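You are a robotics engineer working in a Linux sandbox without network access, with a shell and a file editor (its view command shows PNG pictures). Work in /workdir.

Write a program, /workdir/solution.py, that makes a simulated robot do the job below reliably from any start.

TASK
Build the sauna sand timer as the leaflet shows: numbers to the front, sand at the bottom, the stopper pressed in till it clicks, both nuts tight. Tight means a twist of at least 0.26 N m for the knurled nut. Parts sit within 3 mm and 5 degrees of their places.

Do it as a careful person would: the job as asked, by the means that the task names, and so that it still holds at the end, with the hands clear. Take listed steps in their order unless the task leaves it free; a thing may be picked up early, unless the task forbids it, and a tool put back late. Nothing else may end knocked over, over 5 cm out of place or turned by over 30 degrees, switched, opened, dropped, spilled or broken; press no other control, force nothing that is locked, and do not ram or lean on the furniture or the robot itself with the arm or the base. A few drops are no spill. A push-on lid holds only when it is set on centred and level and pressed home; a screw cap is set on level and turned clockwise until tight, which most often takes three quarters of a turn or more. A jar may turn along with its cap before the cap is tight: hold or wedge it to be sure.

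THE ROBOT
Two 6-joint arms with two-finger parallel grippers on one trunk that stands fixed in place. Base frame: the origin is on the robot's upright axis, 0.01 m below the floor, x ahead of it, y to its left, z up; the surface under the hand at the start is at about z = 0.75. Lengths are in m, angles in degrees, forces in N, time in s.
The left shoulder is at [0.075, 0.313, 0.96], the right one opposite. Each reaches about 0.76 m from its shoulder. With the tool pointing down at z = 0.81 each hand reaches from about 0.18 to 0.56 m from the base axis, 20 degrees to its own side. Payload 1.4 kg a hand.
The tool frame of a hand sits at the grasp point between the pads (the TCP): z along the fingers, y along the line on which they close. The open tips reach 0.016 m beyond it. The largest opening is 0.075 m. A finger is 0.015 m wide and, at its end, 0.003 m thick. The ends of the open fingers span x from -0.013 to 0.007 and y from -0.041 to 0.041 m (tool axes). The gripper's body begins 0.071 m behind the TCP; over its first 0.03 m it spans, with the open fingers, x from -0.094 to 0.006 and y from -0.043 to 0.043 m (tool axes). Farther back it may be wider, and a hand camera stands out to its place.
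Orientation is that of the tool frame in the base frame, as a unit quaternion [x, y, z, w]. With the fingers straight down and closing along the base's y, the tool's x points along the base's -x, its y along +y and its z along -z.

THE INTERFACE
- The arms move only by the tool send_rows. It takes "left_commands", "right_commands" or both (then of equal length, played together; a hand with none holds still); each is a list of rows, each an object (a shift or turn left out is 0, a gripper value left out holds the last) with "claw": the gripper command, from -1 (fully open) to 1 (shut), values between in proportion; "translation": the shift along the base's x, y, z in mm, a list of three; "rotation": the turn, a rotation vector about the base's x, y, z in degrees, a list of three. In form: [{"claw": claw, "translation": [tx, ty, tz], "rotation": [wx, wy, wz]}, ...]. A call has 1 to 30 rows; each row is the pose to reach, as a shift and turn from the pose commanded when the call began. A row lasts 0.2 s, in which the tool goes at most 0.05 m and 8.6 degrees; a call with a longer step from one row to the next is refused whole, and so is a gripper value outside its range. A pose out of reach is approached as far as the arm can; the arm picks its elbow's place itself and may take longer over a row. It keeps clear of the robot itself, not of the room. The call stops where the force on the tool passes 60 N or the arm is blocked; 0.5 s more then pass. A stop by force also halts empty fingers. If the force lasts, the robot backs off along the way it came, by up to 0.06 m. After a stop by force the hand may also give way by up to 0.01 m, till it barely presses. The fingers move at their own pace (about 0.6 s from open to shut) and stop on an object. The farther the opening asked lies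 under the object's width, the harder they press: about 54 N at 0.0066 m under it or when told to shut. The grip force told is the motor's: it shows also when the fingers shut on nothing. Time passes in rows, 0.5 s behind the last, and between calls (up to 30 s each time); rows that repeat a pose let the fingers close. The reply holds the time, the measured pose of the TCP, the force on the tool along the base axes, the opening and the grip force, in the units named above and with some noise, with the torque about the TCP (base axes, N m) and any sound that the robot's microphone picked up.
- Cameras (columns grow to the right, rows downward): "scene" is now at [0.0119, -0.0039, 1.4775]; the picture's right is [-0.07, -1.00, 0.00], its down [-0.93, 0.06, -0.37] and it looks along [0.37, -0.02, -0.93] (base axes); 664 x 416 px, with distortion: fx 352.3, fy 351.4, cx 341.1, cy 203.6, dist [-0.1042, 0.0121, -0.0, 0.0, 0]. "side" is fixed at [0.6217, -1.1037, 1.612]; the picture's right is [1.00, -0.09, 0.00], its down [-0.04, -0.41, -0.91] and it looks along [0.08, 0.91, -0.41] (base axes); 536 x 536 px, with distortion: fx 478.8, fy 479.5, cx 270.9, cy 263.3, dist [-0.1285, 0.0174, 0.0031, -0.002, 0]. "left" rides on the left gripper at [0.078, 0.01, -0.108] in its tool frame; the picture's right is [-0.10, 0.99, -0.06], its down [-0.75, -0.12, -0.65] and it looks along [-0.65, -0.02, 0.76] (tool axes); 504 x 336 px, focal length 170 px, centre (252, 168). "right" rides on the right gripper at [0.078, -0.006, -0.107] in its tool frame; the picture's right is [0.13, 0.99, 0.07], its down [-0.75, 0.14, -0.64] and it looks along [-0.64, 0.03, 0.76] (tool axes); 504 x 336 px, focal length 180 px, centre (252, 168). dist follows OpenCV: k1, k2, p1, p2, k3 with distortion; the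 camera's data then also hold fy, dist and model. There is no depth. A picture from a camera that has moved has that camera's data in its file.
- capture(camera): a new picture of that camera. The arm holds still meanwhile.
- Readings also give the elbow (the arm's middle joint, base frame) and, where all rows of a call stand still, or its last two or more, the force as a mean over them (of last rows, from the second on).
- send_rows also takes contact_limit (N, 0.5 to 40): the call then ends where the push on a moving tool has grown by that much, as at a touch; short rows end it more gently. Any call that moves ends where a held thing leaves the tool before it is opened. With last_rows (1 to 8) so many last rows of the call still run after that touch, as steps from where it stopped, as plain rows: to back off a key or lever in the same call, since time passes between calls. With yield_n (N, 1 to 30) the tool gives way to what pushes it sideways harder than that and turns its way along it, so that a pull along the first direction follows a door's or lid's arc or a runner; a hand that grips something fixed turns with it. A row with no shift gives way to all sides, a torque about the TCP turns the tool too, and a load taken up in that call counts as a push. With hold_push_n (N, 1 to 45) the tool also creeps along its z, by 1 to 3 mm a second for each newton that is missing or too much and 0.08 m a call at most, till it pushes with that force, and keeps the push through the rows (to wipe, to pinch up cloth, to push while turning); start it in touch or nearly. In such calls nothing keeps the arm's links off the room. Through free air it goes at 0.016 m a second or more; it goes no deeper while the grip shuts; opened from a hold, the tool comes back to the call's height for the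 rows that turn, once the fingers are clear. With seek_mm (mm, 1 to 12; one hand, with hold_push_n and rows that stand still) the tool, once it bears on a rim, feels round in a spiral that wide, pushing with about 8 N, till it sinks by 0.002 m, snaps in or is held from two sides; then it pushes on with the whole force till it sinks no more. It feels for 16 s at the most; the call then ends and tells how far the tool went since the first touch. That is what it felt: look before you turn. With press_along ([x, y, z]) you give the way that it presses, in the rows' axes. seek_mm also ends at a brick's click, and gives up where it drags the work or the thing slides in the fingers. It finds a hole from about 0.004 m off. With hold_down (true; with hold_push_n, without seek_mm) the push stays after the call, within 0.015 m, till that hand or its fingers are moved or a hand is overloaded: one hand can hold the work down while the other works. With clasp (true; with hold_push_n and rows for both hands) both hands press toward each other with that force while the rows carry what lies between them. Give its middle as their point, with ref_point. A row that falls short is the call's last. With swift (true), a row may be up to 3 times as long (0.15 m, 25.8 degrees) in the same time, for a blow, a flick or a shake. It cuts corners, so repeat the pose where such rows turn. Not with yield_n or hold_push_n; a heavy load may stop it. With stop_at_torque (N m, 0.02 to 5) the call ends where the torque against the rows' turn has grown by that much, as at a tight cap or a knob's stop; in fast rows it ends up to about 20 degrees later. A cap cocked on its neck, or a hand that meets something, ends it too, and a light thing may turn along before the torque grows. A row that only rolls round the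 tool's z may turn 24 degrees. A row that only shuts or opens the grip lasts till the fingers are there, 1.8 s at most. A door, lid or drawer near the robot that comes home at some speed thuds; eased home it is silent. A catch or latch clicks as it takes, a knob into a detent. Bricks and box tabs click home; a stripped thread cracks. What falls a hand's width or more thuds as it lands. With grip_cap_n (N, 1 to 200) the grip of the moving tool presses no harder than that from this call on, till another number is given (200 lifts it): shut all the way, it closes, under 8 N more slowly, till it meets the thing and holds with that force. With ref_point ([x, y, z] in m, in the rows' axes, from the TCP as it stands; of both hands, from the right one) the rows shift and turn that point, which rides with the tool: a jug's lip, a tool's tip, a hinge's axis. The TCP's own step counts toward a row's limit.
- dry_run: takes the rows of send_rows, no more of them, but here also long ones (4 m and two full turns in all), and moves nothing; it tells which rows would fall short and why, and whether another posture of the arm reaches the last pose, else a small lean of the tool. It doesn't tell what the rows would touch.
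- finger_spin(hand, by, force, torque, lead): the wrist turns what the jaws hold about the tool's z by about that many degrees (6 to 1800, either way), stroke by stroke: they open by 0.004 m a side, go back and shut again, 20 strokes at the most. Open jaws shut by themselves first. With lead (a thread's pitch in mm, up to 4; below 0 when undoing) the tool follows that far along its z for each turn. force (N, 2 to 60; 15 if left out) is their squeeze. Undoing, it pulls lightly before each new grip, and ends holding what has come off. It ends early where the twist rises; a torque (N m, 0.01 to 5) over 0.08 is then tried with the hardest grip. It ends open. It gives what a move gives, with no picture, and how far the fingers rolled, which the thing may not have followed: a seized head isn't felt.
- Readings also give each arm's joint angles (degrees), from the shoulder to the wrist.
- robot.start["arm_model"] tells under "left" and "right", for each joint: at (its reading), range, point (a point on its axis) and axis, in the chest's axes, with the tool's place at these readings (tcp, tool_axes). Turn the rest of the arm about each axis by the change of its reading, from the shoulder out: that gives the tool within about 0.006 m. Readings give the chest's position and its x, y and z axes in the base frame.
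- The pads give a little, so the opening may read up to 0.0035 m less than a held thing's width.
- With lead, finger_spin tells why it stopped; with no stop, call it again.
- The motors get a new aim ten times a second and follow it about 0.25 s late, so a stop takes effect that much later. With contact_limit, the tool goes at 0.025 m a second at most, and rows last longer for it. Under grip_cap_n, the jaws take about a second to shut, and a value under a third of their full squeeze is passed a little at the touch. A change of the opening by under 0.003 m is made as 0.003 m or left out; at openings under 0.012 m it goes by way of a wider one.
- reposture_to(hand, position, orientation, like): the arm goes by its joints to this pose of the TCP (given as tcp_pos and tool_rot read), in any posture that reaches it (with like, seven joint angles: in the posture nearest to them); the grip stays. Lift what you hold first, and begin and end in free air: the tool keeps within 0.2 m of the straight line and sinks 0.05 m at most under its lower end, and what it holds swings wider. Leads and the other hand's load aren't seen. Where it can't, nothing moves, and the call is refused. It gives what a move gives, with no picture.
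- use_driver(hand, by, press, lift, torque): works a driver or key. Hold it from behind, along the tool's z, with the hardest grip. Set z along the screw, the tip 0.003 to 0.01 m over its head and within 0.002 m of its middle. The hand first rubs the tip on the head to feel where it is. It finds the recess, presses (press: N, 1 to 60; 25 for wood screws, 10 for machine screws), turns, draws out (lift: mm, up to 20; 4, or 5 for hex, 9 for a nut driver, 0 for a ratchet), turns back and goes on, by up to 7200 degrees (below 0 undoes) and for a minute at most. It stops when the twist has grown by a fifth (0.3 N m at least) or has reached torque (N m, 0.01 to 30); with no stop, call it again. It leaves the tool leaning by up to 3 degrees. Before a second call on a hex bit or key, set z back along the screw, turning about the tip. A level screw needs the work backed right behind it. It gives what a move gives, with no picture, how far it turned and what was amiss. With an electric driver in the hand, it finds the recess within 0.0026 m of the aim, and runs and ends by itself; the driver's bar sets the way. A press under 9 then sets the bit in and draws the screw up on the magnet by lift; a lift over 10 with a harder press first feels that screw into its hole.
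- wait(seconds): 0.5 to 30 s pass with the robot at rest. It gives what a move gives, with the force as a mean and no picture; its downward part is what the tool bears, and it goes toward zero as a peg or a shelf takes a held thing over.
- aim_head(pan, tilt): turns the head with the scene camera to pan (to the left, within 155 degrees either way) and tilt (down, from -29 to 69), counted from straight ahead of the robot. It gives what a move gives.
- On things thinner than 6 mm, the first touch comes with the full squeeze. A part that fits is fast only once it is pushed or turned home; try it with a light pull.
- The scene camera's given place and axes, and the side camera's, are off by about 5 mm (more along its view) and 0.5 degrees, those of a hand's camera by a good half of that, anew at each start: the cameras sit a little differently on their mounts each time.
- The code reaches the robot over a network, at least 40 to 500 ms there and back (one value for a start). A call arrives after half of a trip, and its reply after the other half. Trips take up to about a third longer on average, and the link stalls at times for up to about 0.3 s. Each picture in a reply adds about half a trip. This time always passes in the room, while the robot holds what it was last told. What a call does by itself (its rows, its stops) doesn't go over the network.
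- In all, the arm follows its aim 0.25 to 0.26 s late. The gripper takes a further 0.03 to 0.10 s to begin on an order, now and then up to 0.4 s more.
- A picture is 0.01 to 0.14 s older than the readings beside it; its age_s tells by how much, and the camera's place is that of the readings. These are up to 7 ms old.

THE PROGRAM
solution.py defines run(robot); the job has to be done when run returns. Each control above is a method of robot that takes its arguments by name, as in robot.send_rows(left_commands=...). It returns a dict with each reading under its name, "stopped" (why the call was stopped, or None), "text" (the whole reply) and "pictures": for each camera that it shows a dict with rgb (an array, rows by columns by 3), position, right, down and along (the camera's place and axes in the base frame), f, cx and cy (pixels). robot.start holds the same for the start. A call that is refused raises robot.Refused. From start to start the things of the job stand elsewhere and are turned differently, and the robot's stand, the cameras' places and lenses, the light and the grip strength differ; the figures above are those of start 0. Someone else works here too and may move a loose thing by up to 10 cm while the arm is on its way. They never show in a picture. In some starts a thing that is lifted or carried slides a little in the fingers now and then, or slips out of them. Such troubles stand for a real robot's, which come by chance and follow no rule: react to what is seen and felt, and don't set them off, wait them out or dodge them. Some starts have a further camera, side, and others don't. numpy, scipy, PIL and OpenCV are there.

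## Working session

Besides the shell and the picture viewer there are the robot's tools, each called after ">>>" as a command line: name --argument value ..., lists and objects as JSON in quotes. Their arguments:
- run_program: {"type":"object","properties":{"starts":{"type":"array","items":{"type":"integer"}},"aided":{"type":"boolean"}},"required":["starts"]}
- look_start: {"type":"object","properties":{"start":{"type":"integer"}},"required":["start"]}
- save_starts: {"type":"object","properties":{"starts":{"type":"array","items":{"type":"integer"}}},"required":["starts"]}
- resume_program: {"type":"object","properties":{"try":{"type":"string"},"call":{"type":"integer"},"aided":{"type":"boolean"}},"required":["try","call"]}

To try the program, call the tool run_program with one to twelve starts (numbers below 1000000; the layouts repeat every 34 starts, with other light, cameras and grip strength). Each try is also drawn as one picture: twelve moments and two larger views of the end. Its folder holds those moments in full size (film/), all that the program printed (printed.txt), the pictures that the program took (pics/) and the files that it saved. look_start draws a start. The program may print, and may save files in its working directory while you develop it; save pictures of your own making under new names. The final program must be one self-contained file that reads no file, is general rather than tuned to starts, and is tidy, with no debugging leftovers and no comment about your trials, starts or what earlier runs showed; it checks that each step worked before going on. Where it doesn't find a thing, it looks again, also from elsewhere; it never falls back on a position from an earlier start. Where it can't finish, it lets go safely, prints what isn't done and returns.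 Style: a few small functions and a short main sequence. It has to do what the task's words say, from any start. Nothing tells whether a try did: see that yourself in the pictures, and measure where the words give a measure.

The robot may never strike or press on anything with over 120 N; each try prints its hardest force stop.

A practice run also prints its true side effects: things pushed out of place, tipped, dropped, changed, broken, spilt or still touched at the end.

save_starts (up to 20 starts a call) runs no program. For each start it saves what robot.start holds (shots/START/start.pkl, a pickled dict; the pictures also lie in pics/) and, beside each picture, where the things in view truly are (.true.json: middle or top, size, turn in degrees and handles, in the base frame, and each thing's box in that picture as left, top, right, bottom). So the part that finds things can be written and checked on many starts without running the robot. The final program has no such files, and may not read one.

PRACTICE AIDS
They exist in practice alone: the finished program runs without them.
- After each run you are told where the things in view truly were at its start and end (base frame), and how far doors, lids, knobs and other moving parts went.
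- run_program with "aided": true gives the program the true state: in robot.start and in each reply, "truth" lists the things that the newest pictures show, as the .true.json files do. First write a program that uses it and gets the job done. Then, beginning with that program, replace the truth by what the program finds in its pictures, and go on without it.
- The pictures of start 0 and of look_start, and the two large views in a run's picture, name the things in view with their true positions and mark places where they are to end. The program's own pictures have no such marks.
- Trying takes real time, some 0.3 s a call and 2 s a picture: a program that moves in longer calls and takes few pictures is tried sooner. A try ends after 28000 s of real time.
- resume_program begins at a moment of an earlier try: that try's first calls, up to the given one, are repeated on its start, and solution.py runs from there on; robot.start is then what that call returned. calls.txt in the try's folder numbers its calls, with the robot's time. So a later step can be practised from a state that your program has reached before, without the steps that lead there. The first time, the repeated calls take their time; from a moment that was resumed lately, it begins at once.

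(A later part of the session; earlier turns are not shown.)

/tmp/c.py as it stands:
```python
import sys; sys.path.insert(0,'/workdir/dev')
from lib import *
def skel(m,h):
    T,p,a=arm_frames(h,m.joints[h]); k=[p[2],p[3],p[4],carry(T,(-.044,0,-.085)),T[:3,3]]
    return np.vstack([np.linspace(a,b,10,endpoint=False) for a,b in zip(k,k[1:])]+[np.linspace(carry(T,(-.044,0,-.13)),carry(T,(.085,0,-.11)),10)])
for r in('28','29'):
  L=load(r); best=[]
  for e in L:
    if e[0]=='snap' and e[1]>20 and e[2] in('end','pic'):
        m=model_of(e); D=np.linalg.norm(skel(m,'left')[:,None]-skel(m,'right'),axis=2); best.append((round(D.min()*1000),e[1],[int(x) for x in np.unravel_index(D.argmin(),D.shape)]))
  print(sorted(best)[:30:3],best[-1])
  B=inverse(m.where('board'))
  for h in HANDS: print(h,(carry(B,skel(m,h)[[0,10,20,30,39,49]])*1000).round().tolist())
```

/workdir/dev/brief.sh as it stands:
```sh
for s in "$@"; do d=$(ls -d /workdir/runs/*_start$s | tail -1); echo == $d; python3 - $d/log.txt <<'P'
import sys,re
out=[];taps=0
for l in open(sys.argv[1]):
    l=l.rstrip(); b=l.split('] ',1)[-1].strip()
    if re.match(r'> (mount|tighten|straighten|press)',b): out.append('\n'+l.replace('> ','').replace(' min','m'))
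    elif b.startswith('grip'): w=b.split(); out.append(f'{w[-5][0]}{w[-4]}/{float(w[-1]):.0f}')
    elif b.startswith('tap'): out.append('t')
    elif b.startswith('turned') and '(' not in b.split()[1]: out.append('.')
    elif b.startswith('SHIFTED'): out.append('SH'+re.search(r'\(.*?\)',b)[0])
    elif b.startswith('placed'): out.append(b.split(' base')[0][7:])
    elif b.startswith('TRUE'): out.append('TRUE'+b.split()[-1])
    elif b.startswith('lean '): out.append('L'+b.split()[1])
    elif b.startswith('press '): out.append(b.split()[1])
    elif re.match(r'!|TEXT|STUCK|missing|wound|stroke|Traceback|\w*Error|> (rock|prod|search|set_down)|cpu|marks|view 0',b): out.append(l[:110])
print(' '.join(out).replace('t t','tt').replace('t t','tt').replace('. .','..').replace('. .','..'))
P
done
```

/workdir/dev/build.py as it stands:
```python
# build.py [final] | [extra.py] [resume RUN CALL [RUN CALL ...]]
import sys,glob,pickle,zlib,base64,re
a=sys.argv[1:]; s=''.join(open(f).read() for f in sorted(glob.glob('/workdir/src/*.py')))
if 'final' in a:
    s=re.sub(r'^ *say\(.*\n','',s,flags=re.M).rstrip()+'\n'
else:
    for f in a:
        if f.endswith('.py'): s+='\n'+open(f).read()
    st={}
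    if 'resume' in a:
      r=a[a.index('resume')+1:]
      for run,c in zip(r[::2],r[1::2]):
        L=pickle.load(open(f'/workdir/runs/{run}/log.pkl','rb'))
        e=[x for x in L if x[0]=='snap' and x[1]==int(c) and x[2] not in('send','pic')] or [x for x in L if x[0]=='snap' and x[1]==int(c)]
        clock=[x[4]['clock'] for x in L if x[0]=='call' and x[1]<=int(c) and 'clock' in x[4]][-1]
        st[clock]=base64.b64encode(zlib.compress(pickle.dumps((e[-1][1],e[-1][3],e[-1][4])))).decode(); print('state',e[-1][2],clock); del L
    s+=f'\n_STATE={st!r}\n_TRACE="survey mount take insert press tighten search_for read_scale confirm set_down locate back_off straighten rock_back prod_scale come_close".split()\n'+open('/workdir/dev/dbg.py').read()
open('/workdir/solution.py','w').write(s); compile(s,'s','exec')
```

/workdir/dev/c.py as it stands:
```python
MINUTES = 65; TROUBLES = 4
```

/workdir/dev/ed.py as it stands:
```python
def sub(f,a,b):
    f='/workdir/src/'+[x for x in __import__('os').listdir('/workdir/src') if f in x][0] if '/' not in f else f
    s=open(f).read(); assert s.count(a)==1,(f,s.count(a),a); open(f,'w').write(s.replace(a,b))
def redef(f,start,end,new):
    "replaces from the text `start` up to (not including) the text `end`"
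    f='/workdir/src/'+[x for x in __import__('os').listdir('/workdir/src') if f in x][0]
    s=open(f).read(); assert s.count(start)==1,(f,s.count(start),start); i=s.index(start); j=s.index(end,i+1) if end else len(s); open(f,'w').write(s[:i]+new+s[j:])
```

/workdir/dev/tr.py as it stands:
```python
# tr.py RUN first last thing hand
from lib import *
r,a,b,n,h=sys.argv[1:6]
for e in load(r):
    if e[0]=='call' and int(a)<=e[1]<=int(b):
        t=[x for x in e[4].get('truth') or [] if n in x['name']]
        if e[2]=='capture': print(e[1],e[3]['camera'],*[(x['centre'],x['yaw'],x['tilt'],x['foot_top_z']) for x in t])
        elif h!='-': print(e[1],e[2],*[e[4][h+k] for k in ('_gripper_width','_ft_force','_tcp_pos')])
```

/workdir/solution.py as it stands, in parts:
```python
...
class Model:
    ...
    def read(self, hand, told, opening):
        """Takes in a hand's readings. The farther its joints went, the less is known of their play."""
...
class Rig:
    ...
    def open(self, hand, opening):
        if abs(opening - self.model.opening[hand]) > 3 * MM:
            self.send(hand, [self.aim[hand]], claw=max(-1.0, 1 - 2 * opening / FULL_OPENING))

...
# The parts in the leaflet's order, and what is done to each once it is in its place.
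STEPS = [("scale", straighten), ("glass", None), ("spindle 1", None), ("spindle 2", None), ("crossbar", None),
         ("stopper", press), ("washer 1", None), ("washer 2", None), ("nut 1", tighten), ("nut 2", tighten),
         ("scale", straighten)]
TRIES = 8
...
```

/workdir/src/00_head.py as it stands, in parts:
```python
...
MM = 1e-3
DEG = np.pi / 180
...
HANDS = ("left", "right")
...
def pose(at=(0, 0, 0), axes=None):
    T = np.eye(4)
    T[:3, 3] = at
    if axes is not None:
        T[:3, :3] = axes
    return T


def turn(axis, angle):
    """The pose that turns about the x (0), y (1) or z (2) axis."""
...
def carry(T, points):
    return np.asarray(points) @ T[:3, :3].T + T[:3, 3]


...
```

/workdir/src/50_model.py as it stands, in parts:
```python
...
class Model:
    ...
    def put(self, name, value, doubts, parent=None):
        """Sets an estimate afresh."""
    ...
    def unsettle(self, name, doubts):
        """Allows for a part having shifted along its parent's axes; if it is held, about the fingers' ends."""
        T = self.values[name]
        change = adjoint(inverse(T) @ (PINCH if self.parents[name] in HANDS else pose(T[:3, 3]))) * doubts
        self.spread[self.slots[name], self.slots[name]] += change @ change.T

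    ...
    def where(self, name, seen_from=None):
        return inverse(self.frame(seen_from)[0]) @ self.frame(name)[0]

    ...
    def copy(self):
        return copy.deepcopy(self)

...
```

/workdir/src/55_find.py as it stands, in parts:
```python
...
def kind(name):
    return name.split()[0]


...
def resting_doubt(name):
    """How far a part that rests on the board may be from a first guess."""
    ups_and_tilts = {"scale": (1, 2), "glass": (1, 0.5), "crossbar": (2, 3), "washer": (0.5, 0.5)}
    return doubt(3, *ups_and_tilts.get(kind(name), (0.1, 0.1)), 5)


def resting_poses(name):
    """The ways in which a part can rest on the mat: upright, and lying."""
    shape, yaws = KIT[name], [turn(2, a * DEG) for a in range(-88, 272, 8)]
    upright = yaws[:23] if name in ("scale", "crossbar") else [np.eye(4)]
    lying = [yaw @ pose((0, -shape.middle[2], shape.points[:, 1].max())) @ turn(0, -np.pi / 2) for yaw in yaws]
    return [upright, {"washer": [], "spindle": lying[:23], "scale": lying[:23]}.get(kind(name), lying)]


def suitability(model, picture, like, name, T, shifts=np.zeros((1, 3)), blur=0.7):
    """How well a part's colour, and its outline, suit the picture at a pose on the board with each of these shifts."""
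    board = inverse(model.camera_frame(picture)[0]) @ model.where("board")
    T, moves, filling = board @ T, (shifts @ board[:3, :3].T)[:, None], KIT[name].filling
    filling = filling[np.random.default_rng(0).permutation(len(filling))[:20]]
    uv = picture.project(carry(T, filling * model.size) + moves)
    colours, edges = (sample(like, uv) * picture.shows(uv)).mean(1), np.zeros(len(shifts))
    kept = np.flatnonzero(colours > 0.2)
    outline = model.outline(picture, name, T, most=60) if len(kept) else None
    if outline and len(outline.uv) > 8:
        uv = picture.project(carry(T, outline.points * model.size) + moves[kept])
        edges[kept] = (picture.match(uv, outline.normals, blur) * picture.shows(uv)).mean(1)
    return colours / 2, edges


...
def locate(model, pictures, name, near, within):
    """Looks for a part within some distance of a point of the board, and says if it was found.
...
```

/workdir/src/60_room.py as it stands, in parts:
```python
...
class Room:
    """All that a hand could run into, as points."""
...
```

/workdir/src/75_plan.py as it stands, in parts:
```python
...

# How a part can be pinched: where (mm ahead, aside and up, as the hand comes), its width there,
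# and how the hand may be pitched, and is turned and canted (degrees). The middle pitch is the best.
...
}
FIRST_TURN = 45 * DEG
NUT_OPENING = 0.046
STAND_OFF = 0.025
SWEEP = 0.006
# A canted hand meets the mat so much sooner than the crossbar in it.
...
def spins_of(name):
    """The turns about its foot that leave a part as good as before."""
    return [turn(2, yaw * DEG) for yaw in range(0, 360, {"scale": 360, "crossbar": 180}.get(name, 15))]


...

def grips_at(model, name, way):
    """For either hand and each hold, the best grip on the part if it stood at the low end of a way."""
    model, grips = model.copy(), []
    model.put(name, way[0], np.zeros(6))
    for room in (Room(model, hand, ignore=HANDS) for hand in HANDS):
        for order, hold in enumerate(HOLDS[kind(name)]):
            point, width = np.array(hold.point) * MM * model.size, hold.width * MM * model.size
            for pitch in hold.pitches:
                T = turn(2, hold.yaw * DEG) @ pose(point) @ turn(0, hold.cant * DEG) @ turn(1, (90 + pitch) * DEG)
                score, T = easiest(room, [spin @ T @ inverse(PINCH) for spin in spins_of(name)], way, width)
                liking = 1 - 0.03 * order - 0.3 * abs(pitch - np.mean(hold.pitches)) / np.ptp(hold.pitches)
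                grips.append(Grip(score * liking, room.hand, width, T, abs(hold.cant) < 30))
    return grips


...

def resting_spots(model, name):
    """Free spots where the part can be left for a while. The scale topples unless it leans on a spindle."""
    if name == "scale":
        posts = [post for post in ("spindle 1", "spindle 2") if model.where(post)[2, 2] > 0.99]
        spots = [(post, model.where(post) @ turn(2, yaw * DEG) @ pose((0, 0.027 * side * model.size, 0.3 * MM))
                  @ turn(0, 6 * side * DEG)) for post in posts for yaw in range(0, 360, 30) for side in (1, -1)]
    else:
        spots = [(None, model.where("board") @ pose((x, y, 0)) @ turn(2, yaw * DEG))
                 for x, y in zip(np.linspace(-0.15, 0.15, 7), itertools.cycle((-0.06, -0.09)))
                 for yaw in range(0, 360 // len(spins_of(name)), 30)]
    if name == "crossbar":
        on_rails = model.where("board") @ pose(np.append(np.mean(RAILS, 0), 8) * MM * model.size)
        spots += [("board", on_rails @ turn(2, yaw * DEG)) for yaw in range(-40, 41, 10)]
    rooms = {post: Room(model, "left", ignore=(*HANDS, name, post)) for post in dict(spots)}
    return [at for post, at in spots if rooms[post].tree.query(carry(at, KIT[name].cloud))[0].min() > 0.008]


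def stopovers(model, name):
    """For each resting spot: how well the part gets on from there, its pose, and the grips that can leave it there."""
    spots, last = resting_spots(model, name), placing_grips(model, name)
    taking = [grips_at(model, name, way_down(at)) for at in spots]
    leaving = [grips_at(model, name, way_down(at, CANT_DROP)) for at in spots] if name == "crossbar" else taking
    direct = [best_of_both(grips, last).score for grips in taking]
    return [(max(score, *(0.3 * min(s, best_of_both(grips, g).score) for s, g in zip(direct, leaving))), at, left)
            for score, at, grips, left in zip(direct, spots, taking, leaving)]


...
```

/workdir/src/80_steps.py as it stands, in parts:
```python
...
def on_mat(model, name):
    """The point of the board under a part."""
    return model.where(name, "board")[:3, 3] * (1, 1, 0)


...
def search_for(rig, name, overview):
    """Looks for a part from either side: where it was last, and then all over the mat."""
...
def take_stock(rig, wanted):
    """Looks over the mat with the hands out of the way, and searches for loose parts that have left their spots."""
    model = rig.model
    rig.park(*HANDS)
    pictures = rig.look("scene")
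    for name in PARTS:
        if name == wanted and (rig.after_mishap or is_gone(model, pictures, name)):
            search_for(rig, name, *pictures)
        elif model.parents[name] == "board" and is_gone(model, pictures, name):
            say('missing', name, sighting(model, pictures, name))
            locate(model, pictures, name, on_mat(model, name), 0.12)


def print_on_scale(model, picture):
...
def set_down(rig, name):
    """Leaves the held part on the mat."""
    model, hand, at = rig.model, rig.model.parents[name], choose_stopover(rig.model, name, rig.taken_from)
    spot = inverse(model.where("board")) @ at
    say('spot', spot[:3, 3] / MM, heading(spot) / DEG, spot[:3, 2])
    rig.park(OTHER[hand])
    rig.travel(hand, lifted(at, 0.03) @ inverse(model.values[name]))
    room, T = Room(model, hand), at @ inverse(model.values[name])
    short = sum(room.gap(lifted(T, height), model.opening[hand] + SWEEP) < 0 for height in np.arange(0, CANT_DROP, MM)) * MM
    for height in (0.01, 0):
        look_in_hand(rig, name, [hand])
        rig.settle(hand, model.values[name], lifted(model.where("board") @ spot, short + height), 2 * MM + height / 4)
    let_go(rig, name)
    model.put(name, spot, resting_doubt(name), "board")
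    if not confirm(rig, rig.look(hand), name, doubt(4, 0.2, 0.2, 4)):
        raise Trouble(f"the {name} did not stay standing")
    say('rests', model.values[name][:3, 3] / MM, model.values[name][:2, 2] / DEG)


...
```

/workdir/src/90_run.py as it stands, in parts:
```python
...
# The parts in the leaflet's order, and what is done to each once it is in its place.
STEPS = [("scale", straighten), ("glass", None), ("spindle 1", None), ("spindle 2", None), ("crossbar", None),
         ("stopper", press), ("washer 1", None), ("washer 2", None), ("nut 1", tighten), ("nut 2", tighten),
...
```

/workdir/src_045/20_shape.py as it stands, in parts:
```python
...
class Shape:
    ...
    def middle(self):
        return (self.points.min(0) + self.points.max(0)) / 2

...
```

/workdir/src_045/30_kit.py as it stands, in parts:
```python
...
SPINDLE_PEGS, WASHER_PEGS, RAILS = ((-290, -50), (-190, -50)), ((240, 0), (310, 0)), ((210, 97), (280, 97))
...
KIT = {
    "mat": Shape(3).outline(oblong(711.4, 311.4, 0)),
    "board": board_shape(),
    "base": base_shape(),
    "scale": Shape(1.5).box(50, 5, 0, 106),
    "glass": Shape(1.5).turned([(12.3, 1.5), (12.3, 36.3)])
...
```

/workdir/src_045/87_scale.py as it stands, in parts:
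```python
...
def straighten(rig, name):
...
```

```bash
cd /workdir/dev; export OMP_NUM_THREADS=1 OPENBLAS_NUM_THREADS=1; grep -B6 "TEXT.*held thing left" ../runs/*/log.txt | grep -v settle | cut -c9-170; awk '/> mount crossbar/{f=1} f{print} /back_off/{if(f) exit}' ../runs/045_start47/log.txt | grep settle; python tr.py 045_start47 255 270 crossbar left
```

```text
025_start28/log.txt-[808] shut (0.1 0.2 11.5) (-0.3 -0.8 -0.6) (0.1 0.2 -0.2) 11.0 23.8
025_start28/log.txt:[810] TEXT ['stopped in row 1 (right hand): the held thing left the tool; the commanded pose is now the measured one']

043_start1/log.txt-[238] prod 0.68 left (0.9 0.2 -0.3) (-31.8 7.7 76.9)
043_start1/log.txt:[241] TEXT ['stopped in row 18 (left hand): the held thing left the tool; the commanded pose is now the measured one']

045_start47/log.txt-[257] width 42.83 42.2 34.0
045_start47/log.txt-[260] held (-1.2 -0.5 -0.5) (0.0 -0.3 -0.4) at (220.3 71.5 -87.8)
045_start47/log.txt-[260] sight crossbar 0.84 0.84 126.76 126.82
045_start47/log.txt-[260] spin 0.94
045_start47/log.txt-[260] > insert crossbar
045_start47/log.txt:[261] TEXT ['stopped in row 6 (left hand): the held thing left the tool; the commanded pose is now the measured one']

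045_start47/log.txt-[701] TEXT ['stopped in row 7 (left hand): the torque grew by the amount asked; the commanded pose is now the measured one']
045_start47/log.txt-[703]  wind -0.02 (-0.1 -0.3 0.6)
045_start47/log.txt-[704]  wind -0.02 (-0.4 0.2 -0.9)
045_start47/log.txt-[705]  wind -0.02 (1.0 -0.9 -0.6)
045_start47/log.txt-[705] wound 10 False 0.02 0.04 140.33
045_start47/log.txt:[712] TEXT ['stopped in row 8 (left hand): the held thing left the tool; the commanded pose is now the measured one']

045_start47/log.txt-[721] > confirm nut 2
045_start47/log.txt-[721] sight nut 2 0.73 0.73 22.02 21.99
045_start47/log.txt-[721] < confirm nut 2 True
045_start47/log.txt-[721]  nut True (56.0 -2.2 139.1)
045_start47/log.txt:[725] TEXT ['stopped in row 13 (left hand): the held thing left the tool; the commanded pose is now the measured one']

046_start48/log.txt-[210] width 19.75 21.8 20.6
046_start48/log.txt:[211] TEXT ['stopped in row 12 (left hand): the held thing left the tool; the commanded pose is now the measured one']
[227]    settle (0.4 0.3 0.2) (-0.0 -0.2 0.0) (0.0 0.1 -0.3 0.4 -0.1 0.0)
[230]    settle (-0.8 -0.0 2.0) (-0.2 0.2 -0.2) (0.0 0.3 -0.4 0.2 0.1 0.1)
[231]    settle (0.4 -0.1 1.8) (-0.1 -0.3 0.0) (0.0 0.5 -0.6 0.4 0.0 0.1)
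[232]    settle (-3.0 1.6 -4.2) (0.5 0.4 0.0) (-0.1 0.5 -1.0 0.5 -0.1 0.0)
[233]    settle (-1.3 1.6 -2.9) (0.0 0.5 0.2) (0.0 0.4 -1.2 0.5 -0.0 -0.1)
[234]    settle (1.3 -2.4 3.0) (-0.2 -0.4 -0.1) (-0.1 0.5 -0.9 0.5 -0.0 -0.0)
[235]    settle (1.5 -1.7 1.8) (-0.1 -0.3 -0.1) (-0.1 0.4 -0.6 0.4 -0.1 0.0)
255 send_rows 0.0583 [-0.1, 0.7, 0.6] [0.5344, -0.064, 0.7945]
256 send_rows 0.0583 [-1.0, 0.0, 0.4] [0.5336, -0.0643, 0.7968]
257 send_rows 0.0422 [-0.1, -1.0, 0.4] [0.535, -0.0649, 0.7975]
258 send_rows 0.0422 [0.1, 1.1, -1.6] [0.5315, -0.0609, 0.8198]
259 wait 0.0422 [-0.5, -0.5, -1.8] [0.5319, -0.0614, 0.8207]
260 left ([0.56, -0.062, 0.794], -30.0, 2, [0.785, 0.804])
261 send_rows 0.0 [1.1, 0.4, 0.3] [0.5323, -0.0602, 0.932]
262 send_rows 0.0 [1.1, -0.6, 0.6] [0.5344, -0.058, 0.9802]
263 send_rows 0.0 [2.0, 1.0, 1.5] [0.4507, 0.4661, 1.0113]
264 send_rows 0.0 [0.4, 0.4, 0.9] [0.306, 0.5447, 1.0019]
265 wait 0.0 [1.2, 1.1, 0.8] [0.3055, 0.5445, 1.0019]
266 scene ([0.543, -0.044, 0.773], -30.0, 7, [0.759, 0.788])
267 send_rows 0.0 [1.1, 0.7, 0.5] [0.3055, 0.5445, 1.0019]
268 wait 0.0 [1.1, 0.4, 1.3] [0.3055, 0.5445, 1.0019]
269 right ([0.543, -0.044, 0.773], -30.0, 7, [0.759, 0.788])
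270 send_rows 0.0 [0.8, 1.3, -0.6] [0.3055, 0.5445, 1.0019]
```

```bash
cd /workdir/dev; export OMP_NUM_THREADS=1 OPENBLAS_NUM_THREADS=1
cat > /tmp/e1.py <<'E'
from ed import *
redef('plan','# How a part can be pinched','FIRST_TURN =','''# How a part can be pinched: where (mm ahead, aside and up, as the hand comes), its width there, how the hand
# may be pitched (the middle one is the best) and is turned and canted (degrees), and whether it bears a push.
Hold = namedtuple("Hold", "point width pitches yaw cant firm", defaults=(0, 0, True))
ANY, STEEP = range(10, 91, 8), range(42, 91, 6)
HOLDS = {
    "scale": [Hold((0, 0, 97), 50, ANY, yaw) for yaw in (90, 270)]
             + [Hold((-8, 0, 90), 5, ANY, yaw) for yaw in (0, 180)],
    "glass": [Hold((0, 0, z), 26, ANY) for z in (100, 108, 88)],
    "spindle": [Hold((0, 0, z), 21, ANY) for z in (84, 50)],
    "crossbar": [Hold((x, 0, 11.3), 44, STEEP) for x in (0, -25, 25)]
                + [Hold((x, -1.2 * side, 10.8), 46, STEEP, 0, 18 * side) for x in (0, -50) for side in (1, -1)]
                + [Hold((-2, -17.8 * side, 8.3), 16, (82, 90, 98), 0, 38 * side, False) for side in (1, -1)],
    "stopper": [Hold((0, 0, 18.5), 34, STEEP)],
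    "washer": [Hold((0, 0, z), 24, STEEP) for z in (7, 10)],
    "nut": [Hold((0, 0, 12), 26, STEEP)],
}
# For a part that lies on its side: how far above its middle and where along it (mm), its width, and the hand's turns.
LYING_HOLDS = {"scale": (7.5, (53, 90), 50, (90, 270)), "glass": (4, (25,), 26, (0,)), "spindle": (4, (50,), 21, (0,)),
               "stopper": (4, (13,), 34, (0,)), "nut": (4, (7,), 26, (0,))}
''')
sub('plan','''def grips_at(model, name, way):
    """For either hand and each hold, the best grip on the part if it stood at the low end of a way."""
    model, grips = model.copy(), []
''','''def is_lying(model, name):
    return model.where(name)[2, 2] < 0.7 and kind(name) in LYING_HOLDS


def holds_of(model, name):
    if not is_lying(model, name):
        return HOLDS[kind(name)]
    above, alongs, width, yaws = LYING_HOLDS[kind(name)]
    return HOLDS[kind(name)] + [Hold((above * side, 0, z), width, 90 + 90 * side + np.arange(-40, 41, 10), yaw, 0, False)
                                for z in alongs for yaw in yaws for side in (-1, 1)]


def grips_at(model, name, way):
    """For either hand and each hold, the best grip on the part if it stood at the low end of a way."""
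    holds, model, grips = holds_of(model, name), model.copy(), []
''')
sub('plan','enumerate(HOLDS[kind(name)])','enumerate(holds)')
sub('plan','abs(hold.cant) < 30','hold.firm')
redef('plan','def resting_spots','def stopovers','''def resting_spots(model, name):
    """Free spots where the part can be left for a while. The scale topples unless it leans on a spindle."""
    board, spots = model.where("board"), []
    if name == "scale":
        spots += [(post, model.where(post) @ turn(2, yaw * DEG) @ pose((0, 0.027 * side * model.size, 0.3 * MM))
                   @ turn(0, 6 * side * DEG)) for post in ("spindle 1", "spindle 2") if model.where(post)[2, 2] > 0.99
                  for yaw in range(0, 360, 30) for side in (1, -1)]
    else:
        spots += [(None, board @ pose(at) @ turn(2, yaw * DEG))
                  for at in FREE_MAT for yaw in range(0, 360 // len(spins_of(name)), 30)]
    if name == "crossbar":
        on_rails = board @ pose(np.append(np.mean(RAILS, 0), 8) * MM * model.size)
        spots += [("board", on_rails @ turn(2, yaw * DEG)) for yaw in range(-40, 41, 10)]
    if is_lying(model, name):
        spots += [(None, board @ pose(at) @ turn(2, yaw * DEG) @ on_its_side(name) @ turn(2, face * DEG))
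                  for at in FREE_MAT for yaw in (-120, -90, 90, 120) for face in (0, 180)[:1 + (name == "scale")]]
    rooms = {prop: Room(model, "left", ignore=(*HANDS, name, prop)) for prop in dict(spots)}
    return [at for prop, at in spots if rooms[prop].tree.query(carry(at, KIT[name].cloud))[0].min() > 0.008]


''')
sub('plan','''STAND_OFF = 0.025
''','''FREE_MAT = [(x, y, 0) for x, y in zip(np.linspace(-0.15, 0.15, 7), itertools.cycle((-0.06, -0.09)))]
STAND_OFF = 0.025
''')
redef('find','def resting_poses','def suitability','''def on_its_side(name):
    return pose((0, -KIT[name].middle[2], KIT[name].points[:, 1].max())) @ turn(0, -np.pi / 2)


def resting_poses(name):
    """The ways in which a part can rest on the mat: upright, and lying."""
    yaws = [turn(2, yaw * DEG) for yaw in range(-88, 272, 8)]
    count = {"washer": 0, "crossbar": 0, "spindle": 23, "scale": 23}.get(kind(name))
    return yaws[:23] if name in ("scale", "crossbar") else [np.eye(4)], [T @ on_its_side(name) for T in yaws[:count]]


''')
sub('steps','''    model.put(name, spot, resting_doubt(name), "board")
''','''    model.put(name, spot, np.zeros(6), "board")
    model.unsettle(name, resting_doubt(name))
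''')
E
PYTHONPATH=. python /tmp/e1.py
(python t_lie.py glass 10 > /tmp/p0.txt 2>&1; python t_lie.py scale 10 >> /tmp/p0.txt 2>&1 ) & (python t_lie.py "spindle 1" 14 > /tmp/p1.txt 2>&1;  python t_lie.py "stopper" 5 >> /tmp/p1.txt 2>&1;  python t_lie.py "nut 1" 5 >> /tmp/p1.txt 2>&1); wait; cat /tmp/p0.txt /tmp/p1.txt
```

```text
28 glass [468. 157.] -135 -1: l88/34 3s
23 glass [631. -66.] 48 -1: FAIL 21s
22 glass [463.   9.] -99 -1: r30/0>42,-90>r88/34 39s
0 glass [413. 245.] -2 -1: l31/0>-150,-120>l89/34 48s
4 glass [499. 234.] -52 -1: l28/-20>42,-90>r88/34 40s
2 glass [485. 377.] -82 -1: l31/0>-158,-90>l92/42 43s
18 glass [640.  40.] 170 -1: FAIL 19s
16 glass [336. -20.] 7 -1: l39/10 3s
32 glass [542. 264.] -89 -1: l11/10>-150,-120>l89/34 45s
27 glass [474. 181.] 16 -1: l31/0>-100,-120>l89/34 42s
28 scale [444. 236.] -175 -1: l13/40>-184,38>r81/18 23s
26 scale [449. 289.] -99 -1: l16/30>-229,73>r78/18 21s
15 scale [389. 370.] -72 1: l7/10>146,-60>r24/30>-142,-101>l86/82 36s
15 scale [326. 124.] 72 1: l14/30>-142,-101>l86/82 20s
4 scale [489. 323.] -68 -1: FAIL 9s
8 scale [483. 156.] 122 -1: FAIL 11s
8 scale [376. 279.] -42 1: FAIL 10s
10 scale [515. 243.] 96 1: l24/30>-234,92>r81/18 18s
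14 scale [526.  57.] 179 1: l3/40>-232,78>r82/18 21s
8 scale [412. 230.] 22 -1: l3/-30>-146,-120>l25/30>-153,17>l81/18 34s
28 spindle 1 [477. 125.] -159 -1: l31/0>-93,-120>l89/34 23s
18 spindle 1 [366. 175.] 62 -1: l21/-10>-93,-120>l89/34 31s
18 spindle 1 [370. 246.] -90 -1: l90/34 2s
18 spindle 1 [394.  91.] -74 -1: l31/-10>-93,-120>l89/34 32s
0 spindle 1 [430. 168.] 106 -1: l84/26 1s
31 spindle 1 [453. -74.] 98 -1: r31/0>93,120>r89/34 34s
21 spindle 1 [584. 111.] 144 -1: l29/20>100,90>l90/42 30s
33 spindle 1 [310. 182.] 8 -1: l83/18 1s
14 spindle 1 [561.  81.] 163 -1: r32/42 1s
30 spindle 1 [296. 364.] -109 -1: l89/34 1s
4 spindle 1 [443. 186.] -60 -1: l30/-20>50,-90>r88/34 33s
17 spindle 1 [563. 110.] 86 -1: l31/0>-143,-120>l89/34 24s
22 spindle 1 [483.  74.] -79 -1: r25/30>150,-75>r99/50 32s
4 spindle 1 [488. 124.] -120 -1: l86/34 1s
28 stopper [ 394. -162.] -47 -1: r28/0>110,120>r80/42 33s
18 stopper [402. -27.] -146 -1: l79/42 1s
18 stopper [372.  -2.] -90 -1: r28/0>110,120>r80/42 35s
18 stopper [402. -66.] -50 -1: r41/42 1s
0 stopper [460. -58.] -102 -1: r28/30>-60,-120>l80/42 33s
28 nut 1 [ 400. -152.] 145 -1: r28/0>141,-90>r79/42 32s
27 nut 1 [ 482. -188.] -72 -1: r24/30>-58,-120>l69/42 31s
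19 nut 1 [264. -72.] -77 -1: l28/0>-109,-90>l80/42 31s
1 nut 1 [ 444. -201.] 109 -1: r63/42 1s
2 nut 1 [440. 110.] -78 -1: l28/10>-109,-90>l80/42 31s
```

```bash
cd /workdir/dev; export OMP_NUM_THREADS=1 OPENBLAS_NUM_THREADS=1
(N=1 python t_plan.py $(seq 0 2 33) > /tmp/p0.txt 2>&1 &  N=1 python t_plan.py $(seq 1 2 33) > /tmp/p1.txt 2>&1; wait); sort -n /tmp/p0.txt /tmp/p1.txt | awk '{printf "%s %s | ", $1, $2}'
cat > /tmp/e1.py <<'E'
from ed import *
sub('90_run','''STEPS = [("scale", straighten), ("glass", None)''','''STEPS = [("scale", straighten_roughly), ("glass", None)''')
E
python build.py c.py
```

```text
0 sc:l39/66f | 1 sc:l28/50>-204,90>r81/26 | 2 sc:l88/82 | 3 sc:l20/50>-195,-100>l56/66 | 4 sc:l28/58>-134,71>r80/18 | 5 sc:l29/58>-131,83>r82/18 | 6 sc:l28/58>-134,83>r80/18 | 7 sc:l29/58>-155,77>r82/18 | 8 sc:l38/74f | 9 sc:l29/66>-142,66>r83/18 | 10 sc:l28/50>-234,92>r81/18 | 11 sc:l28/58>-191,72>r81/18 | 12 sc:l29/50>-143,74>r83/18 | 13 sc:l84/66f | 14 sc:l29/58>-151,62>r84/18 | 15 sc:l84/66f | 16 sc:l28/50>-240,88>r81/18 | 17 sc:l27/50>-155,90>r78/18 | 18 sc:l28/50>-208,78>r81/18 | 19 sc:l28/66>-138,82>r80/18 | 20 sc:l71/58f | 21 sc:l28/58>-210,86>r80/26 | 22 sc:l13/50>-240,90>r83/26 | 23 sc:l28/50>-235,105>r80/18 | 24 sc:l59/66f | 25 sc:l16/50>-143,-92>l45/58 | 26 sc:l84/66f | 27 sc:l29/50>-200,81>r82/18 | 28 sc:l62/42 | 29 sc:l59/50 | 30 sc:l84/66f | 31 sc:l28/50>-241,102>r80/18 | 32 sc:l28/50>-152,101>r80/18 | 33 sc:l83/74f | 
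```

```bash
cd /workdir/dev; export OMP_NUM_THREADS=1 OPENBLAS_NUM_THREADS=1
cat > /tmp/e1.py <<'E'
from ed import *
sub('90_run','''STEPS = [("scale", straighten), ("glass", None), ("spindle 1", None), ("spindle 2", None), ("crossbar", None),
         ("stopper", press), ("washer 1", None), ("washer 2", None), ("nut 1", tighten), ("nut 2", tighten),
         ("scale", straighten)]''','''STEPS = [("scale", straighten_for_now), ("glass", None), ("spindle 1", None), ("spindle 2", None),
         ("crossbar", None), ("stopper", press), ("washer 1", None), ("washer 2", None),
         ("nut 1", tighten), ("nut 2", tighten), ("scale", straighten)]''')
s=open('/workdir/src/87_scale.py').read().rstrip()+'''


def straighten_for_now(rig, name):
    """A scale that still leans doesn't hold up the work, since it is seen to again at the end."""
    with contextlib.suppress(Trouble):
        straighten(rig, name)


'''
open('/workdir/src/87_scale.py','w').write(s)
E
PYTHONPATH=. python /tmp/e1.py; python build.py c.py; grep -h "TRUE scale" ../runs/046*/log.txt; python -m pyflakes ../solution.py 2>&1 | head
```

```text
[83] TRUE scale [0.478, 0.109, 0.806] 0
[102] TRUE scale [0.483, 0.11, 0.806] 6
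[144] TRUE scale [0.482, 0.11, 0.806] 6
[240] TRUE scale [0.484, 0.11, 0.806] 6
python3.13: No module named pyflakes
```

>>> run_program --starts '[80,40]' --aided true

```text
start 80: the program ran to its end; ended at 38 s after 16 calls; force stops 0; side effects: none; picture: runs/047_start80/film.png
truly, at the start (base frame, m): minute scale middle [0.554, 0.362, 0.811], turned 99.0 degrees; sand glass middle [0.571, 0.255, 0.816], turned 73.0 degrees; spindle middle [0.399, 0.344, 0.806], turned -130.0 degrees; spindle middle [0.438, 0.215, 0.806], turned -127.0 degrees; timer crossbar middle [0.634, -0.139, 0.772], turned 102.0 degrees; timer washer middle [0.552, -0.175, 0.768], turned 118.0 degrees; timer washer middle [0.564, -0.243, 0.768], turned 99.0 degrees; rubber stopper middle [0.516, -0.108, 0.769], turned -38.0 degrees; knurled nut middle [0.458, -0.16, 0.766], turned -44.0 degrees; knurled nut middle [0.469, -0.244, 0.766], turned -160.0 degrees
truly, at the end (base frame, m): minute scale middle [0.554, 0.362, 0.811], turned 99.0 degrees; sand glass middle [0.571, 0.255, 0.816], turned 73.0 degrees; spindle middle [0.399, 0.344, 0.806], turned -130.0 degrees; spindle middle [0.438, 0.215, 0.806], turned -127.0 degrees; timer crossbar middle [0.634, -0.139, 0.772], turned 102.0 degrees; timer washer middle [0.552, -0.175, 0.768], turned 118.0 degrees; timer washer middle [0.564, -0.243, 0.768], turned 99.0 degrees; rubber stopper middle [0.516, -0.108, 0.769], turned -38.0 degrees; knurled nut middle [0.458, -0.16, 0.766], turned -44.0 degrees; knurled nut middle [0.469, -0.244, 0.766], turned -160.0 degrees; timer base middle [0.546, 0.062, 0.829], turned -81.0 degrees; sand timer kit board middle [0.514, 0.057, 0.766], turned -81.0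 degrees; timer leaflet middle [0.847, 0.05, 0.878], turned -94.0 degrees
 try: r = g(*a, **k)
             ~^^^^^^^^^
  File "solution.py", line 1865, in mount
    take_stock(rig)
    ~~~~~~~~~~^^^^^
TypeError: take_stock() missing 1 required positional argument: 'wanted'

start 40: the program ran to its end; ended at 31 s after 16 calls; force stops 0; side effects: none; picture: runs/047_start40/film.png
truly, at the start (base frame, m): minute scale middle [0.544, 0.273, 0.807], turned 99.0 degrees; sand glass middle [0.584, 0.154, 0.814], turned 118.0 degrees; spindle middle [0.451, 0.231, 0.804], turned 66.0 degrees; spindle middle [0.479, 0.116, 0.804], turned 63.0 degrees; timer crossbar middle [0.645, -0.241, 0.772], turned 116.0 degrees; timer washer middle [0.574, -0.255, 0.767], turned 90.0 degrees; timer washer middle [0.585, -0.317, 0.767], turned 93.0 degrees; rubber stopper middle [0.513, -0.213, 0.768], turned -174.0 degrees; knurled nut middle [0.505, -0.261, 0.766], turned -86.0 degrees; knurled nut middle [0.523, -0.312, 0.766], turned -79.0 degrees; sand timer kit board middle [0.533, -0.035, 0.766], turned -80.0 degrees; timer base middle [0.564, -0.03, 0.826], turned -80.0 degrees
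truly, at the end (base frame, m): minute scale middle [0.544, 0.273, 0.807], turned 99.0 degrees; sand glass middle [0.584, 0.154, 0.814], turned 118.0 degrees; spindle middle [0.451, 0.231, 0.804], turned 66.0 degrees; spindle middle [0.479, 0.116, 0.804], turned 63.0 degrees; timer crossbar middle [0.645, -0.241, 0.772], turned 116.0 degrees; timer washer middle [0.574, -0.255, 0.767], turned 90.0 degrees; timer washer middle [0.585, -0.317, 0.767], turned 93.0 degrees; rubber stopper middle [0.513, -0.213, 0.768], turned -174.0 degrees; knurled nut middle [0.505, -0.261, 0.766], turned -86.0 degrees; knurled nut middle [0.523, -0.312, 0.766], turned -79.0 degrees; timer base middle [0.564, -0.03, 0.826], turned -80.0 degrees; sand timer kit board middle [0.533, -0.035, 0.766], turned -80.0 degrees; timer leaflet middle [0.828, -0.019, 0.879], turned -82.0 degrees
 try: r = g(*a, **k)
             ~^^^^^^^^^
  File "solution.py", line 1865, in mount
    take_stock(rig)
    ~~~~~~~~~~^^^^^
TypeError: take_stock() missing 1 required positional argument: 'wanted'
```

```bash
cd /workdir/dev; export OMP_NUM_THREADS=1 OPENBLAS_NUM_THREADS=1
cat > /tmp/e1.py <<'E'
from ed import *
sub('steps','''            take_stock(rig)
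            if rig.after_mishap:
                search_for(rig, name)
''','''            take_stock(rig, name)
''')
sub('steps','''            locate(model, pictures, name, on_mat(model, name), 0.12)
''','''            locate(model, pictures, name, on_mat(model, name), 0.12)
    rig.after_mishap = False
''')
E
PYTHONPATH=. python /tmp/e1.py; python build.py c.py; rm -rf ../runs/047*/log.pkl
```

```text
(no output)
```

>>> run_program --starts '[80,40]' --aided true

```text
start 80: the program ran to its end; ended at 1916 s after 786 calls; force stops 0; side effects: timer bar is still touched; picture: runs/048_start80/film.png
truly, at the start (base frame, m): minute scale middle [0.554, 0.362, 0.811], turned 99.0 degrees; sand glass middle [0.571, 0.255, 0.816], turned 73.0 degrees; spindle middle [0.399, 0.344, 0.806], turned -130.0 degrees; spindle middle [0.438, 0.215, 0.806], turned -127.0 degrees; timer crossbar middle [0.634, -0.139, 0.772], turned 102.0 degrees; timer washer middle [0.552, -0.175, 0.768], turned 118.0 degrees; timer washer middle [0.564, -0.243, 0.768], turned 99.0 degrees; rubber stopper middle [0.516, -0.108, 0.769], turned -38.0 degrees; knurled nut middle [0.458, -0.16, 0.766], turned -44.0 degrees; knurled nut middle [0.469, -0.244, 0.766], turned -160.0 degrees
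truly, at the end (base frame, m): minute scale middle [0.571, 0.066, 0.817], turned -81.0 degrees; sand glass middle [0.544, 0.062, 0.822], turned 71.0 degrees; spindle middle [0.535, 0.115, 0.826], turned -166.0 degrees; spindle middle [0.553, 0.008, 0.826], turned -157.0 degrees; timer crossbar middle [0.544, 0.061, 0.882], turned 99.0 degrees; timer washer middle [0.535, 0.115, 0.891], turned 145.0 degrees; timer washer middle [0.553, 0.007, 0.891], turned 111.0 degrees; rubber stopper middle [0.544, 0.061, 0.892], turned -23.0 degrees; knurled nut middle [0.535, 0.115, 0.902], turned -130.0 degrees; knurled nut middle [0.553, 0.007, 0.908], turned 97.0 degrees; timer base middle [0.547, 0.062, 0.829], turned -81.0 degrees; sand timer kit board middle [0.514, 0.057, 0.766], turned -81.0 degrees; timer leaflet middle [0.847, 0.05, 0.878], turned -94.0 degrees; sauna pail kit board middle [0.509, 0.056, 0.49], turned -81.0 degrees
Crossbar: stopped in row 7 (left hand): the held thing left the tool; the commanded pose is now the measured one.
Crossbar: the crossbar has slipped out.
Nut 2: the right hand fell short.
Nut 2: the right hand is held back.
Nut 2: the right hand is held back.
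.get('TROUBLES', 2): raise RuntimeError('cap')
                                                                                                             ^^^^^^^^^^^^^^^^^^^^^^^^^
RuntimeError: cap

start 40: the program ran to its end; ended at 1831 s after 894 calls; force stops 0; side effects: none; picture: runs/048_start40/film.png
truly, at the start (base frame, m): minute scale middle [0.544, 0.273, 0.807], turned 99.0 degrees; sand glass middle [0.584, 0.154, 0.814], turned 118.0 degrees; spindle middle [0.451, 0.231, 0.804], turned 66.0 degrees; spindle middle [0.479, 0.116, 0.804], turned 63.0 degrees; timer crossbar middle [0.645, -0.241, 0.772], turned 116.0 degrees; timer washer middle [0.574, -0.255, 0.767], turned 90.0 degrees; timer washer middle [0.585, -0.317, 0.767], turned 93.0 degrees; rubber stopper middle [0.513, -0.213, 0.768], turned -174.0 degrees; knurled nut middle [0.505, -0.261, 0.766], turned -86.0 degrees; knurled nut middle [0.523, -0.312, 0.766], turned -79.0 degrees; sand timer kit board middle [0.533, -0.035, 0.766], turned -80.0 degrees; timer base middle [0.564, -0.03, 0.826], turned -80.0 degrees
truly, at the end (base frame, m): minute scale middle [0.583, -0.026, 0.814], turned -80.0 degrees; sand glass middle [0.562, -0.03, 0.819], turned 106.0 degrees; spindle middle [0.553, 0.021, 0.823], turned 33.0 degrees; spindle middle [0.57, -0.081, 0.823], turned 42.0 degrees; timer crossbar middle [0.561, -0.03, 0.876], turned 100.0 degrees; timer washer middle [0.552, 0.021, 0.884], turned 117.0 degrees; timer washer middle [0.569, -0.081, 0.884], turned 122.0 degrees; rubber stopper middle [0.561, -0.03, 0.886], turned -159.0 degrees; knurled nut middle [0.552, 0.022, 0.895], turned 106.0 degrees; knurled nut middle [0.57, -0.081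, 0.895], turned 127.0 degrees
The sand timer is built.
```

```bash
cd /workdir/dev; sh brief.sh 80 40
```

```text
== /workdir/runs/048_start80

[16] mount scale 0.5m [23] marks 1.0 0.02 0.15 l0.27/58 SH(-0.1 1.4 -0.3) [36] > set_down scale SH(-5.1 -0.2 -1.3) [56] marks 1.0 0.21 0.31 r0.77/10 t TRUE6 True (0.3 20.0 7.6) (0.1 5.2) 
[89] straighten scale 3.6m L4.52 [93] > prod_scale L4.65 L1.79 L4.02 TRUE5 L3.87 TRUE2 L1.65 TRUE0 L-0.37 L-0.67 
[119] mount glass 4.8m l0.96/50 t True (0.4 -2.5 7.6) (0.1 0.1) 
[155] mount spindle 1 6.3m r0.93/42 t True (55.9 -3.3 19.9) (0.0 -0.1) 
[198] mount spindle 2 8.2m l1.0/50 t True (-56.0 -3.5 20.3) (-0.3 -0.1) 
[240] mount crossbar 10.0m r0.16/52 [260] > set_down crossbar SH(-0.6 -5.2 -12.3) SH(3.8 -0.3 -2.9) l0.75/42 [292] TEXT ['heard: thud', 'stopped in row 7 (left hand): the held thing leftthe tool; the commanded pose is  [292] ! insert crossbar stopped in row 7 (left hand): the held thing leftthe tool; the commanded pose is now  [292] ! mount crossbar stopped in row 7 (left hand): the held thing leftthe tool; the commanded pose is now t 
[293] mount crossbar 12.9m [299] ! insert crossbar the crossbar has slipped out [299] ! mount crossbar the crossbar has slipped out 
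[302] mount crossbar 13.2m [307] > search_for crossbar l0.75/42 t True (0.2 -3.1 120.0) (-0.1 -0.2) 
[354] mount stopper 15.3m l0.88/48 t True (-0.1 -3.3 127.6) (0.3 0.7) 
[391] press stopper 4 8 12 16 20 24 28 32 [410] TEXT ['heard: snap'] 36 
[412] mount washer 1 18.5m TRUE0 r0.62/42 t True (-55.8 -3.2 134.1) (0.3 -0.3) 
[446] mount washer 2 19.8m r0.88/48 t True (55.8 -3.3 134.3) (-0.2 -0.4) 
[484] mount nut 1 21.4m l0.88/48 t True (-56.4 -3.0 144.9) (0.0 -0.1) 
[528] tighten nut 1 23.8m [528] stroke left 136 50.0 .............................. TRUE0 [659] wound 15 False 0.05 138.56 . TRUE0 [685] wound 17 False 0.05 138.51 . [713] wound 19 True 0.05 138.41 
[715] mount nut 2 38.6m r0.86/48 TRUE6 t TRUE6 True (56.3 -2.9 145.0) (-0.1 -0.3) 
[758] tighten nut 2 40.4m [758] stroke right 112 42.0 .. [771] TEXT ["right hand out of reach, approached as far as the arm can: row 1 (row 1: the arm can'ttake that  [771] ! tighten nut 2 the right hand fell short 
[773] mount nut 2 41.1m 
[773] tighten nut 2 41.1m [773] stroke right 112 42.0 TRUE6 [779] ! tighten nut 2 the right hand is held back 
[781] mount nut 2 41.6m 
[781] tighten nut 2 41.6m [781] stroke right 112 42.0 [786] ! tighten nut 2 the right hand is held back [786] Traceback (most recent call last): Traceback (most recent call last): RuntimeError: cap [786] cpu 131
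== /workdir/runs/048_start40

[16] mount scale 0.5m [23] marks 1.0 0.01 0.07 l0.29/66 [36] > set_down scale [56] marks -1.0 0.01 0.18 r0.72/26 tttttttt TRUE1 True (0.2 20.1 8.2) (-0.1 0.9) 
[122] straighten scale 4.8m L0.32 
[126] mount glass 5.0m l0.9/42 t TRUE6 True (-0.1 -3.1 8.5) (0.2 0.1) 
[168] mount spindle 1 6.5m r0.97/42 t TRUE6 True (55.9 -2.2 19.9) (-0.2 -0.0) 
[210] mount spindle 2 8.0m l0.96/50 t [244] STUCK 105.71 (-1.0 1.1 5.8) [250] STUCK 105.9 (-1.0 2.5 6.8) [256] STUCK 78.09 (1.9 -1.5 4.1) True (-55.6 -3.1 20.0) (0.2 0.1) 
[269] mount crossbar 10.5m r0.13/52 [287] > set_down crossbar SH(-3.7 2.5 -7.0) TRUE6 SH(0.1 1.5 3.2) r0.15/66 [318] > set_down crossbar l0.44/42 TRUE6 t True (0.5 -2.8 120.3) (-0.0 -0.3) 
[369] mount stopper 15.4m r0.88/48 t True (0.3 -2.5 128.5) (0.1 0.6) 
[404] press stopper 4 [416] TEXT ['heard: snap'] 8 
[418] mount washer 1 17.2m r0.84/42 t True (-56.3 -3.1 134.2) (-0.3 0.0) 
[455] mount washer 2 18.4m r0.88/48 t True (56.2 -2.8 134.2) (-0.1 -0.1) 
[494] mount nut 1 19.7m r0.82/42 t True (-56.0 -3.3 145.3) (-0.1 -0.2) 
[534] tighten nut 1 21.2m [534] stroke left 120 42.0 ...... TRUE6 ............................. [679] wound 18 True 0.08 138.74 
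[681] mount nut 2 32.4m r0.87/48 t TRUE0 True (56.2 -2.7 145.5) (-0.1 -0.1) 
[722] tighten nut 2 33.9m [722] stroke right 128 34.0 ...... TRUE0 ...... TRUE6 ...... TRUE6 ............... [853] wound 17 True 0.05 138.73 
[855] mount scale 42.1m 
[855] straighten scale 42.1m TRUE6 L4.23 [859] > prod_scale L4.69 L5.26 L5.11 L5.26 TRUE5 L3.79 TRUE3 L2.33 TRUE2 L1.99 TRUE1 L-0.61 TRUE1 L0.89 [894] cpu 138
```

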